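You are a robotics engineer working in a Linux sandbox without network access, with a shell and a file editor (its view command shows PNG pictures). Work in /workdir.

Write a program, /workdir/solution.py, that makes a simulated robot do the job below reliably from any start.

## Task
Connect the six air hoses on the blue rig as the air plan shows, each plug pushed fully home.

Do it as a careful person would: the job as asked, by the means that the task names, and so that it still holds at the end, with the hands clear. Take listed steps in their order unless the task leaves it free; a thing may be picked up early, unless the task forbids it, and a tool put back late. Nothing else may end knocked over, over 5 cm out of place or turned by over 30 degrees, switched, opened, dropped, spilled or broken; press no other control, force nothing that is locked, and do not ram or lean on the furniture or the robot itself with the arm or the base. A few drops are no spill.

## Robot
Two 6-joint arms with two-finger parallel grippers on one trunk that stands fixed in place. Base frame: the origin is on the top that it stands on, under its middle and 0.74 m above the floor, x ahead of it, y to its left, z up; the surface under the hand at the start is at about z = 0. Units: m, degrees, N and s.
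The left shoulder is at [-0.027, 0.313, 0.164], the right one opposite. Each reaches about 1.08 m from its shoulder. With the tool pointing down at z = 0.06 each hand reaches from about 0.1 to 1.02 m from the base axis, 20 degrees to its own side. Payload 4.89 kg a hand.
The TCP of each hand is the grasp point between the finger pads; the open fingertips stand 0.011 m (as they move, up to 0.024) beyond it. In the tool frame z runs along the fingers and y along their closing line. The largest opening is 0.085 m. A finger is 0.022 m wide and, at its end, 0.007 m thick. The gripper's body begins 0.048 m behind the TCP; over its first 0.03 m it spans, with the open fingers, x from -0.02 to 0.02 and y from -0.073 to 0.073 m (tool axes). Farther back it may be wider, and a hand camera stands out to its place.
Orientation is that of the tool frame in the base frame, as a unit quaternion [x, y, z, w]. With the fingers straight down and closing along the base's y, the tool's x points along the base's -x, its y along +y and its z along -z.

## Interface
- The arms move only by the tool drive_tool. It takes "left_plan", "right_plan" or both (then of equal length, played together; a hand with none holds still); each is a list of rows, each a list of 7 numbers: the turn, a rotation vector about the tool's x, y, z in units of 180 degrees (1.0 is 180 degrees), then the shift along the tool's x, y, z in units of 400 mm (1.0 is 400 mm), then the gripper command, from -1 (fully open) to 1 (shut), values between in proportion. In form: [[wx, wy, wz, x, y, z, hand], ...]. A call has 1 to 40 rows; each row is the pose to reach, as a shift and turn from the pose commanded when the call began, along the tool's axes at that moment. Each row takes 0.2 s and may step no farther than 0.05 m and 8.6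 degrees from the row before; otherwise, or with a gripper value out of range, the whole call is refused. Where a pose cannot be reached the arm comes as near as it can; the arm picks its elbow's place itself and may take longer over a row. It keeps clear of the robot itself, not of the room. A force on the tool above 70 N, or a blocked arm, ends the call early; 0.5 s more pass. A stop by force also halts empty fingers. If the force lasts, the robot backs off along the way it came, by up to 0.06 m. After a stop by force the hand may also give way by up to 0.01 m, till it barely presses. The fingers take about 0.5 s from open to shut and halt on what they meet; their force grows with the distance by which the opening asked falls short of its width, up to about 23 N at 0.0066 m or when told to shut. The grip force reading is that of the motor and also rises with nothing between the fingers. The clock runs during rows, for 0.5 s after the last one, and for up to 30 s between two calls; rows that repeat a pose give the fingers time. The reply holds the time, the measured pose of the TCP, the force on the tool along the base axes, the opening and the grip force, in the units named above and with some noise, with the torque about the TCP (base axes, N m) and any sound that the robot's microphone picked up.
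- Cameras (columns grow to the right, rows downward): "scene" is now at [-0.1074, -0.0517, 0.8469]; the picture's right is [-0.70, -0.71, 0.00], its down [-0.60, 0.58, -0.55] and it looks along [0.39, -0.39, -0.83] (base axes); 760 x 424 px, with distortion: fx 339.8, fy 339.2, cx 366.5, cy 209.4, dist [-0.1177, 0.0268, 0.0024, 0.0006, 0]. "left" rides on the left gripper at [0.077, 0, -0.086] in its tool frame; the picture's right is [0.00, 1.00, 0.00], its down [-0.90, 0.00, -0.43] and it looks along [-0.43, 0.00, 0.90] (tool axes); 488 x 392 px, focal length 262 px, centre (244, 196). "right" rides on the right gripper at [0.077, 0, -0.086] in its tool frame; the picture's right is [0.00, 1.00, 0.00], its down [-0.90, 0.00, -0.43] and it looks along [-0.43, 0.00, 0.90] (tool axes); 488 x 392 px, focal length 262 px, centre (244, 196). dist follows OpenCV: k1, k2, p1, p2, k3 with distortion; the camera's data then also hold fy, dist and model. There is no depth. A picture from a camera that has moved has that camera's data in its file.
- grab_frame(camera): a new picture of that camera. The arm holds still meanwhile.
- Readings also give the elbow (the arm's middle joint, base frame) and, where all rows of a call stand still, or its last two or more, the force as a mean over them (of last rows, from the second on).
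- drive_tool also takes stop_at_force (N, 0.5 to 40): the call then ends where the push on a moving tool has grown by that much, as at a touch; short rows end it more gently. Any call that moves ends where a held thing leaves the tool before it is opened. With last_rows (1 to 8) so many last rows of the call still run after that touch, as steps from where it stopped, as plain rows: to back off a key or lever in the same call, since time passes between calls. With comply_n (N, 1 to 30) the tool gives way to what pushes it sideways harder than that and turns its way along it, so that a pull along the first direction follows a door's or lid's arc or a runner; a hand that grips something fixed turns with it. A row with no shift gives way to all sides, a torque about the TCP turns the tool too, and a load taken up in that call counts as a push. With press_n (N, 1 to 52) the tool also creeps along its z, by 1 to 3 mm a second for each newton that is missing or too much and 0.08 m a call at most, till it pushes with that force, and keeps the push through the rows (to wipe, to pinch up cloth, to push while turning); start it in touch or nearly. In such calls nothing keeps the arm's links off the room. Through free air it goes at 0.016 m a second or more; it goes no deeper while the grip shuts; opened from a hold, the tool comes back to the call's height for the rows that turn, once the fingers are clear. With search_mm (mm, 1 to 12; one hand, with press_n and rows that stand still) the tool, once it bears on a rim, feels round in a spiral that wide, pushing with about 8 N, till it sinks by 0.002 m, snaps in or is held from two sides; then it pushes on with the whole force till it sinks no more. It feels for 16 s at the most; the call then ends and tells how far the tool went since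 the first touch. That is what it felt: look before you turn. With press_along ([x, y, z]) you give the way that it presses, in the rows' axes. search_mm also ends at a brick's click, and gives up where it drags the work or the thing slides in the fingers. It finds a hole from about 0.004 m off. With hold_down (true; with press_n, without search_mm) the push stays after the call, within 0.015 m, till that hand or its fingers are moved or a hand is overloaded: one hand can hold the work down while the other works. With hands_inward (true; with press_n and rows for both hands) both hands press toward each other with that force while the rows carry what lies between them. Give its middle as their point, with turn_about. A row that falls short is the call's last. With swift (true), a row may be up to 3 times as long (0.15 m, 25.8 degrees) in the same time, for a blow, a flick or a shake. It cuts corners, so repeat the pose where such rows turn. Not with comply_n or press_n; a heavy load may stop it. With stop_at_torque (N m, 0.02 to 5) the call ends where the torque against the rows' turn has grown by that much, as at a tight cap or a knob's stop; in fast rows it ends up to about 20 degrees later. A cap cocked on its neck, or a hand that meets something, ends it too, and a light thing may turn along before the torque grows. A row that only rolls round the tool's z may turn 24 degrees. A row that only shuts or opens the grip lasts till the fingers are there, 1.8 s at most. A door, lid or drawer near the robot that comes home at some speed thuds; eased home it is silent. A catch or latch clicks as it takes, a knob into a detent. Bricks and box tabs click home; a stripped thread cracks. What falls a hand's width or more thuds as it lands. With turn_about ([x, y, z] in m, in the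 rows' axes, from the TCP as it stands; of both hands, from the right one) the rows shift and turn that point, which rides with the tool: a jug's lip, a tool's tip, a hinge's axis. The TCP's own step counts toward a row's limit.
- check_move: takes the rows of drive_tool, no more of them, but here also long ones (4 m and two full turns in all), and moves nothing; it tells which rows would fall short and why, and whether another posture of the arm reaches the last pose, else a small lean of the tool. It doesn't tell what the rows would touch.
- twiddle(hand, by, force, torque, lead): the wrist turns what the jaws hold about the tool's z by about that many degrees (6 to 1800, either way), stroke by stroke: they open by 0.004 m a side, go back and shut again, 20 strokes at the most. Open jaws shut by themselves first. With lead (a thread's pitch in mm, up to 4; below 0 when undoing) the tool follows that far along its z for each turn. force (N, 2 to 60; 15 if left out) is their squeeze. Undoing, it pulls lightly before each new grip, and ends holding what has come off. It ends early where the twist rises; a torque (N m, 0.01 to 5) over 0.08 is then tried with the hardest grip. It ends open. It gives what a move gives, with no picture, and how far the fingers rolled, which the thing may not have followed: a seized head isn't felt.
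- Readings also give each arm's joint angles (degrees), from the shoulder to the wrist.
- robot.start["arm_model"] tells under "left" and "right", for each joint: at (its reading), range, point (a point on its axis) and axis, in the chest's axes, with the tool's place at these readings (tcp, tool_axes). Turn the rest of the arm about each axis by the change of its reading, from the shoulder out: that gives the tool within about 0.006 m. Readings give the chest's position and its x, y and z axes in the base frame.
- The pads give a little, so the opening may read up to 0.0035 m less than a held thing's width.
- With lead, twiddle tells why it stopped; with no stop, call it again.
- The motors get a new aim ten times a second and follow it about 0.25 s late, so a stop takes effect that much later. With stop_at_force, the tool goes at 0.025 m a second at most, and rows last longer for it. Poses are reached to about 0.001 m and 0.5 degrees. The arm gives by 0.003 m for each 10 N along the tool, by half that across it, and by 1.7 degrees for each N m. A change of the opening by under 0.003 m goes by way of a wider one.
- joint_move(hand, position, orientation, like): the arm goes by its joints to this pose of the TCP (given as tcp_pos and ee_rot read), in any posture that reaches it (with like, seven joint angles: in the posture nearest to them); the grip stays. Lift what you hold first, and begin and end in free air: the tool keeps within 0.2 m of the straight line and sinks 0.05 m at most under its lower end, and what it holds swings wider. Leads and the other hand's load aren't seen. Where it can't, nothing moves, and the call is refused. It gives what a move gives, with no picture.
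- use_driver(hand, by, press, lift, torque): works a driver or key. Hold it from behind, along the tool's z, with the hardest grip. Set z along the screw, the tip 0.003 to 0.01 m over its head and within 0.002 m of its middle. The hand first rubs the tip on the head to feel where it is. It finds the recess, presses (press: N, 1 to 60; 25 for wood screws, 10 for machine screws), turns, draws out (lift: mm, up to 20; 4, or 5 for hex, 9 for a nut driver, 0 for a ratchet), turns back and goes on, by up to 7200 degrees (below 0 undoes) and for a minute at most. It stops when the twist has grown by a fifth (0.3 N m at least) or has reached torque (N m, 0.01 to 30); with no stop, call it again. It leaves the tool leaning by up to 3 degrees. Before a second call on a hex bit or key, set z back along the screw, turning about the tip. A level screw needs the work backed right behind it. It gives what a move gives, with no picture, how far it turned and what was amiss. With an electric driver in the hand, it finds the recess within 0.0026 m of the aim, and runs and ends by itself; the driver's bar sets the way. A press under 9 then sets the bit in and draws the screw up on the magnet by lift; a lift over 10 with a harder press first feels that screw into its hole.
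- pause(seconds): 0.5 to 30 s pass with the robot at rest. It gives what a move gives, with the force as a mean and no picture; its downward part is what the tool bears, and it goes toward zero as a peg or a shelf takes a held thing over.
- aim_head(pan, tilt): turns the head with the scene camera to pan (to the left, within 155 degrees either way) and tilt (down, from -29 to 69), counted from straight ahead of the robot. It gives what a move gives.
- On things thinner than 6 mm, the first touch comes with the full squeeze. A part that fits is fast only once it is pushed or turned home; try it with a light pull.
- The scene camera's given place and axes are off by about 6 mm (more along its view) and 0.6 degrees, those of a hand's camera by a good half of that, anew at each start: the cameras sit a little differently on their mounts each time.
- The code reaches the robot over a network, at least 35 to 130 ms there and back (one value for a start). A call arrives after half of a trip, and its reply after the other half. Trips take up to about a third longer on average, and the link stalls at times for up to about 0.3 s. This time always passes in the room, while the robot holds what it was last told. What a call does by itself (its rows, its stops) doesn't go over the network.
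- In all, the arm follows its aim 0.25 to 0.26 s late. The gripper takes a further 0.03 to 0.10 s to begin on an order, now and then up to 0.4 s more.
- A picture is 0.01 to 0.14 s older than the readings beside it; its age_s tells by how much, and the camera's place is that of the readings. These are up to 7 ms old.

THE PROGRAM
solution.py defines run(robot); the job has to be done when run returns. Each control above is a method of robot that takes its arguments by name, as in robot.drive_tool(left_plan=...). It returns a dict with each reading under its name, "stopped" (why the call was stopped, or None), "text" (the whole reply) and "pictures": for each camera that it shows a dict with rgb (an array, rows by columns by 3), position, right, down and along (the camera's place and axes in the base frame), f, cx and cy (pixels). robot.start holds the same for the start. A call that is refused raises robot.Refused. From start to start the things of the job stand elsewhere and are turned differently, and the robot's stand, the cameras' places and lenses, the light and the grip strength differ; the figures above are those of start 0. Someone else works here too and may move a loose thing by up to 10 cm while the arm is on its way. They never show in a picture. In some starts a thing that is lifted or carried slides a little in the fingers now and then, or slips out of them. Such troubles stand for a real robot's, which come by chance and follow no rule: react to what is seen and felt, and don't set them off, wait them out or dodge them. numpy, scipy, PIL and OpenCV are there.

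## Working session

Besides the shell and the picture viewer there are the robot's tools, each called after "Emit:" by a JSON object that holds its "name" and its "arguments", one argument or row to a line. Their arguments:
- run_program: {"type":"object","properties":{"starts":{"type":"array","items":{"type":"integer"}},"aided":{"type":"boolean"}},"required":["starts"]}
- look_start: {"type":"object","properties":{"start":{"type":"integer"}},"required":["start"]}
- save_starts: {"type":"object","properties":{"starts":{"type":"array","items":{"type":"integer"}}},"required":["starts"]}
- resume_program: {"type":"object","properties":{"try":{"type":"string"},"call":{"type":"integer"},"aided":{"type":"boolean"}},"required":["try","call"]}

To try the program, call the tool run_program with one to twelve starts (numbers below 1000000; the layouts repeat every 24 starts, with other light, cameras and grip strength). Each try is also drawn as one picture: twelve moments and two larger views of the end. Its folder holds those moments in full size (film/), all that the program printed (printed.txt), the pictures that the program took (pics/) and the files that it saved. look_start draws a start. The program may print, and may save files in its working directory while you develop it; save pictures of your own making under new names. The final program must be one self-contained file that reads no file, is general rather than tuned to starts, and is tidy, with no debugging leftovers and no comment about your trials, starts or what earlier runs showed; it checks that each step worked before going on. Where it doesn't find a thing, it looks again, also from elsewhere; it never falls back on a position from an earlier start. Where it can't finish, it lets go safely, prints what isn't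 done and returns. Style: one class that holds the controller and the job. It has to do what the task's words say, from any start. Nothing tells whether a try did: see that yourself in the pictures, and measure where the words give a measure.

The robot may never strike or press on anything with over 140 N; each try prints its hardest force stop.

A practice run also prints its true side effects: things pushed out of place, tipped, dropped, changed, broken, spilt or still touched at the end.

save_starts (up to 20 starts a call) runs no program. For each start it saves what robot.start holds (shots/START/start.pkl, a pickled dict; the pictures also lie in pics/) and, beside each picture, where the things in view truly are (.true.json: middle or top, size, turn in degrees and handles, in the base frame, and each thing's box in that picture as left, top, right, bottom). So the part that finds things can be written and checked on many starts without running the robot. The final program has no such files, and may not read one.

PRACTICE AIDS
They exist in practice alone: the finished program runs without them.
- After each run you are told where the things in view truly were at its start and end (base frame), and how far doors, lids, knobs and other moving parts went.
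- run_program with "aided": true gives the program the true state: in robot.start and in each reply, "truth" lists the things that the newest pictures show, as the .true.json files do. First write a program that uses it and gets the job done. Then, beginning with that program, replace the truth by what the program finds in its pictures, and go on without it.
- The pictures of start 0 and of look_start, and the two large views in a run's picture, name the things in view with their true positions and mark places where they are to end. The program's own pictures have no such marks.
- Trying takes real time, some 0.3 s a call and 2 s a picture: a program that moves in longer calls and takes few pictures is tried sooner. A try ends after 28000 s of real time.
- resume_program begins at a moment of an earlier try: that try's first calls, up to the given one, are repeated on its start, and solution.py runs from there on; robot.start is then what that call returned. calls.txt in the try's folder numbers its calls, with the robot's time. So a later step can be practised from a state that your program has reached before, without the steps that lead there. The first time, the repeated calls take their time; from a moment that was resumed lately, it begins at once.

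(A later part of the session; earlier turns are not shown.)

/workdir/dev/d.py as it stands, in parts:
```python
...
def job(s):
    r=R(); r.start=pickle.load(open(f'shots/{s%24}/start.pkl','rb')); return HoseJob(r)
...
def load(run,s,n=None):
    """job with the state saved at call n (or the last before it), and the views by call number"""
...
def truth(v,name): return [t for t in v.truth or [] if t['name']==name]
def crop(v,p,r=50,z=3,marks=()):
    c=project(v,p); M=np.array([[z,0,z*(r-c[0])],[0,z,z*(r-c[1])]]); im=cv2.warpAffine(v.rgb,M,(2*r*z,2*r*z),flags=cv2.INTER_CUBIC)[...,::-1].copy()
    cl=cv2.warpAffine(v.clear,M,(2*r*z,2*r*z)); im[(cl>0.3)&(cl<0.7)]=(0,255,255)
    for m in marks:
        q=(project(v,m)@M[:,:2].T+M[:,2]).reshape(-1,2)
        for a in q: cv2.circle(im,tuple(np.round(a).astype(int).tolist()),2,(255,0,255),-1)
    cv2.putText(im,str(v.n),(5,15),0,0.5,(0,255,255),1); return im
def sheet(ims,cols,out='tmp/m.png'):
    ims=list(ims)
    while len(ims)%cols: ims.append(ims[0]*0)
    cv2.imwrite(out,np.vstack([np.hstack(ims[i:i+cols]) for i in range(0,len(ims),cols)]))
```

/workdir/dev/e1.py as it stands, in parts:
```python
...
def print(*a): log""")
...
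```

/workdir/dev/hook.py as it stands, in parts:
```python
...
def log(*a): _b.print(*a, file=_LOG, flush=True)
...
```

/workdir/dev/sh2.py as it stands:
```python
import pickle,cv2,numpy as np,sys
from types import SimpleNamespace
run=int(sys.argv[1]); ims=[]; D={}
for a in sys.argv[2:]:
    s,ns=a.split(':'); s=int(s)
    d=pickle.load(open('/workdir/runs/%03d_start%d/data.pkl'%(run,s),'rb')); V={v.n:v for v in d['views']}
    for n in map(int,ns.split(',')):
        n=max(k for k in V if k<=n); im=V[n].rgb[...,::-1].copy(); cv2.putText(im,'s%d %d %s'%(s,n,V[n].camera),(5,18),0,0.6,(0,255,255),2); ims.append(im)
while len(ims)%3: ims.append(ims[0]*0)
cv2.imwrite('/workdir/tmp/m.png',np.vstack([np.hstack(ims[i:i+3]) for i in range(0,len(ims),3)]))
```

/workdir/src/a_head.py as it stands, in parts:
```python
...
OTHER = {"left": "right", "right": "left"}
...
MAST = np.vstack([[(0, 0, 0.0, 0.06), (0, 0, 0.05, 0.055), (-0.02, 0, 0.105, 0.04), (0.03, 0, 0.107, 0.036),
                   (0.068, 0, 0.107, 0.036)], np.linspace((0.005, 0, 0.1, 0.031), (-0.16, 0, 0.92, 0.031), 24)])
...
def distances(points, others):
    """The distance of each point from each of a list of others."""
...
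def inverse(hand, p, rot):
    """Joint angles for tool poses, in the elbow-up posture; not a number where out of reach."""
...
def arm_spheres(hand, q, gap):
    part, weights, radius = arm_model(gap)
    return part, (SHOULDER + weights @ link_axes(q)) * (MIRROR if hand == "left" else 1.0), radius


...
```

View /workdir/tmp/m.png

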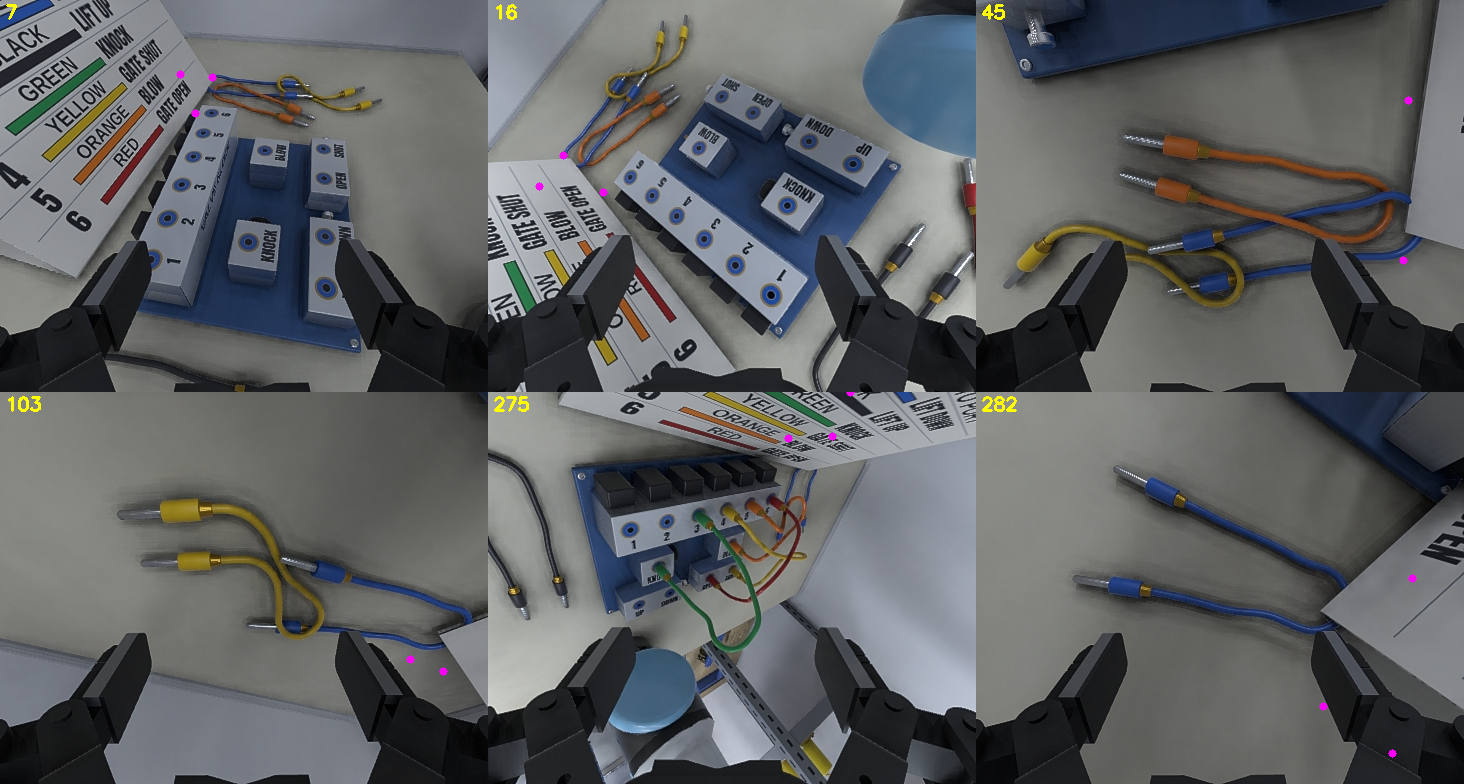

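```bash
cd /workdir; python3 - <<'EOF'
exec(open('dev/d.py').read())
j,V=load(34,0,10**4)
ims=[crop(V[n],j.rig+p,45,4) for n,p in ((33,[0.135,-0.31,0]),(45,[0.135,-0.31,0]),(47,[0.135,-0.31,0]),(49,[0.135,-0.31,0]),(101,[0.1,-0.3,0]),(103,[0.1,-0.3,0]),(282,[0.1,-0.29,0]),(284,[0.1,-0.29,0]))]
sheet(ims,4)
print(truth(V[45],'blue air hose'), truth(V[103],'blue air hose'))
EOF
```

```text
[{'name': 'blue air hose', 'centre': [0.415, -0.853, 0.008], 'corners': [[0.334, -0.836, 0.007], [0.339, -0.878, 0.007], [0.479, -0.864, 0.015], [0.477, -0.831, 0.01]], 'top_z': 0.015}] [{'name': 'blue air hose', 'centre': [0.376, -0.835, 0.009], 'corners': [[0.293, -0.82, 0.007], [0.31, -0.893, 0.007], [0.44, -0.835, 0.019], [0.434, -0.802, 0.011]], 'top_z': 0.019}]
```

View /workdir/tmp/m.png

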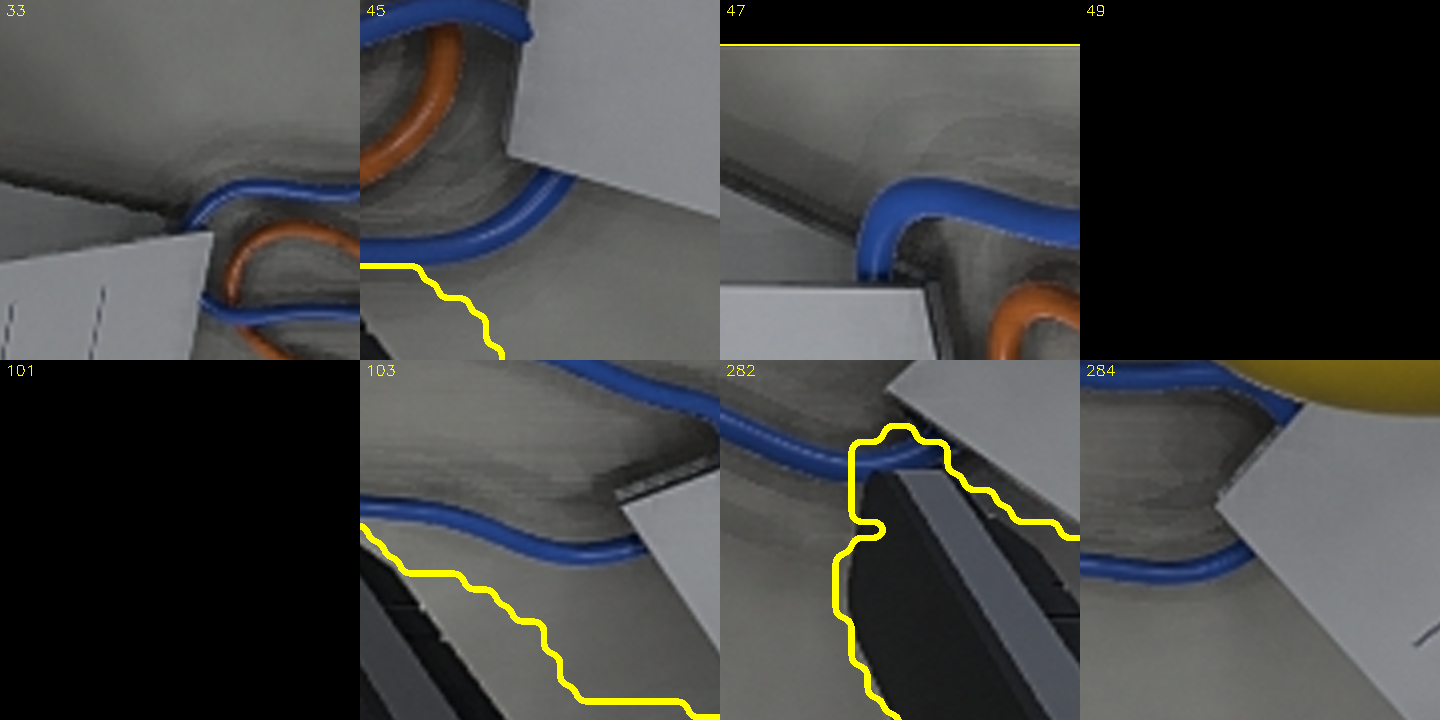

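```bash
cd /workdir; python3 - <<'EOF'
exec(open('dev/d.py').read())
import re
for f in sorted(glob.glob('runs/03[14]_start*/log.txt')):
    run,s=int(f[5:8]),int(f.split('start')[1].split('/')[0]); L=open(f).read().split('\n'); last=None
    for i,l in enumerate(L):
        if l.startswith('SHORT'):
            n=int(re.search(r'#(\d+)',L[i-1]).group(1)); h=re.search(r'"(left|right)',l).group(1)
            q=[np.radians(np.array(re.search(r'\[(.*?)\]',x).group(1).split(),float)) for x in L[i+1:i+3] if x.strip().startswith(h)][0]
            if last is not None and np.abs(last-q).max()<0.15: continue
            last=q
            try: j,V=load(run,s,n)
            except IndexError: j=job(s)
            part,c,r=arm_spheres(h,q,0.026)
            cam=np.array(j.robot.start['pictures']['scene']['position'])
            dm=distances(c,MAST[:,:3])-r[:,None]-MAST[:,3]; a,b=np.unravel_index(dm.argmin(),dm.shape)
            dc=np.linalg.norm(c-cam,axis=1)-r
            st=sorted(glob.glob(f[:-7]+'state*.pkl')); nx=[x for x in st if int(x[-8:-4])>=n]
            oth=pickle.load(open(nx[0],'rb'))['aim'][OTHER[h]] if nx else j.aim[OTHER[h]]
            p2,c2,r2=arm_spheres(OTHER[h],inverse(OTHER[h],*oth),0.014); d2=distances(c,c2)-r[:,None]-r2; a2,b2=np.unravel_index(d2.argmin(),d2.shape)
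            print(run,s,n,h,np.degrees(q).round().tolist(),'mast %.3f p%d z%.2f'%(dm.min(),part[a],MAST[b,2]),'cam %.2f p%d'%(dc.min(),part[dc.argmin()]),'other %.3f p%d/p%d'%(d2.min(),part[a2],p2[b2]),re.search(r'\(row.*',l).group(0)[-45:-3])
EOF
```

```text
34 12 108 right [64.0, -6.0, 149.0, 98.0, 147.0, -135.0] mast 0.053 p3 z0.21 cam 0.41 p2 other 0.291 p3/p1 t's body; short by 0.011 m and 4.0 degrees
34 13 8 right [93.0, -4.0, 155.0, 181.0, 148.0, -123.0] mast 0.050 p4 z0.21 cam 0.46 p2 other 0.284 p4/p1 t's body; short by 0.005 m and 1.0 degrees
34 13 71 left [84.0, -32.0, 150.0, 133.0, 156.0, 76.0] mast 0.117 p3 z0.35 cam 0.45 p3 other 0.120 p5/p5 t's body; short by 0.028 m and 3.0 degrees
34 13 106 left [72.0, -30.0, 111.0, 94.0, 103.0, 12.0] mast 0.063 p4 z0.42 cam 0.22 p3 other 0.087 p3/p5 t's body; short by 0.016 m and 2.0 degrees
34 13 113 left [73.0, -28.0, 109.0, 92.0, 106.0, -8.0] mast 0.070 p4 z0.42 cam 0.21 p3 other 0.078 p3/p5 t's body; short by 0.012 m and 4.0 degrees
34 13 114 left [65.0, -28.0, 100.0, 85.0, 103.0, 11.0] mast 0.109 p4 z0.49 cam 0.19 p3 other 0.076 p3/p4 t's body; short by 0.019 m and 9.0 degrees
34 13 118 left [73.0, -28.0, 107.0, 89.0, 115.0, 30.0] mast 0.082 p3 z0.63 cam 0.20 p3 other 0.081 p3/p5 t's body; short by 0.015 m and 7.0 degrees
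34 13 119 left [76.0, -32.0, 112.0, 94.0, 118.0, 52.0] mast 0.090 p3 z0.63 cam 0.21 p3 other 0.104 p3/p5 t's body; short by 0.037 m and 8.0 degreesTraceback (most recent call last):
  File "<stdin>", line 7, in <module>
AttributeError: 'NoneType' object has no attribute 'group'
```

```bash
cd /workdir; grep -A2 NOSNAP runs/034_start21/log.txt | cut -c1-330; python3 dev/sh2.py 34 14:361,372 21:86 8:254,274,279
```

```text
NOSNAP 5 r sleeve lean40 f-1 c1.03 UNREADY from255 model shoulder [0.0008 0.0004 0.0065] along [ 0. -0. -1.] az [-0.46 -0.89  0.  ] T [0.16, -0.07, 0.02] ['the right tool went since the first touch: [0.0008, 0.0004, -0.0052]']
    pic 86 true [[-0.081, 0.002, -0.016, -12.0, 0], [0.0, -0.0, 0.007, -67.0, 1]]
   #87 right rows 8 t 290 F [0.2, 0.3, 0.2] gap 0.0143 {'stop_at_force': 18} ['stopped in row 8 (right hand): the force on the tool changed', 'snap']
```

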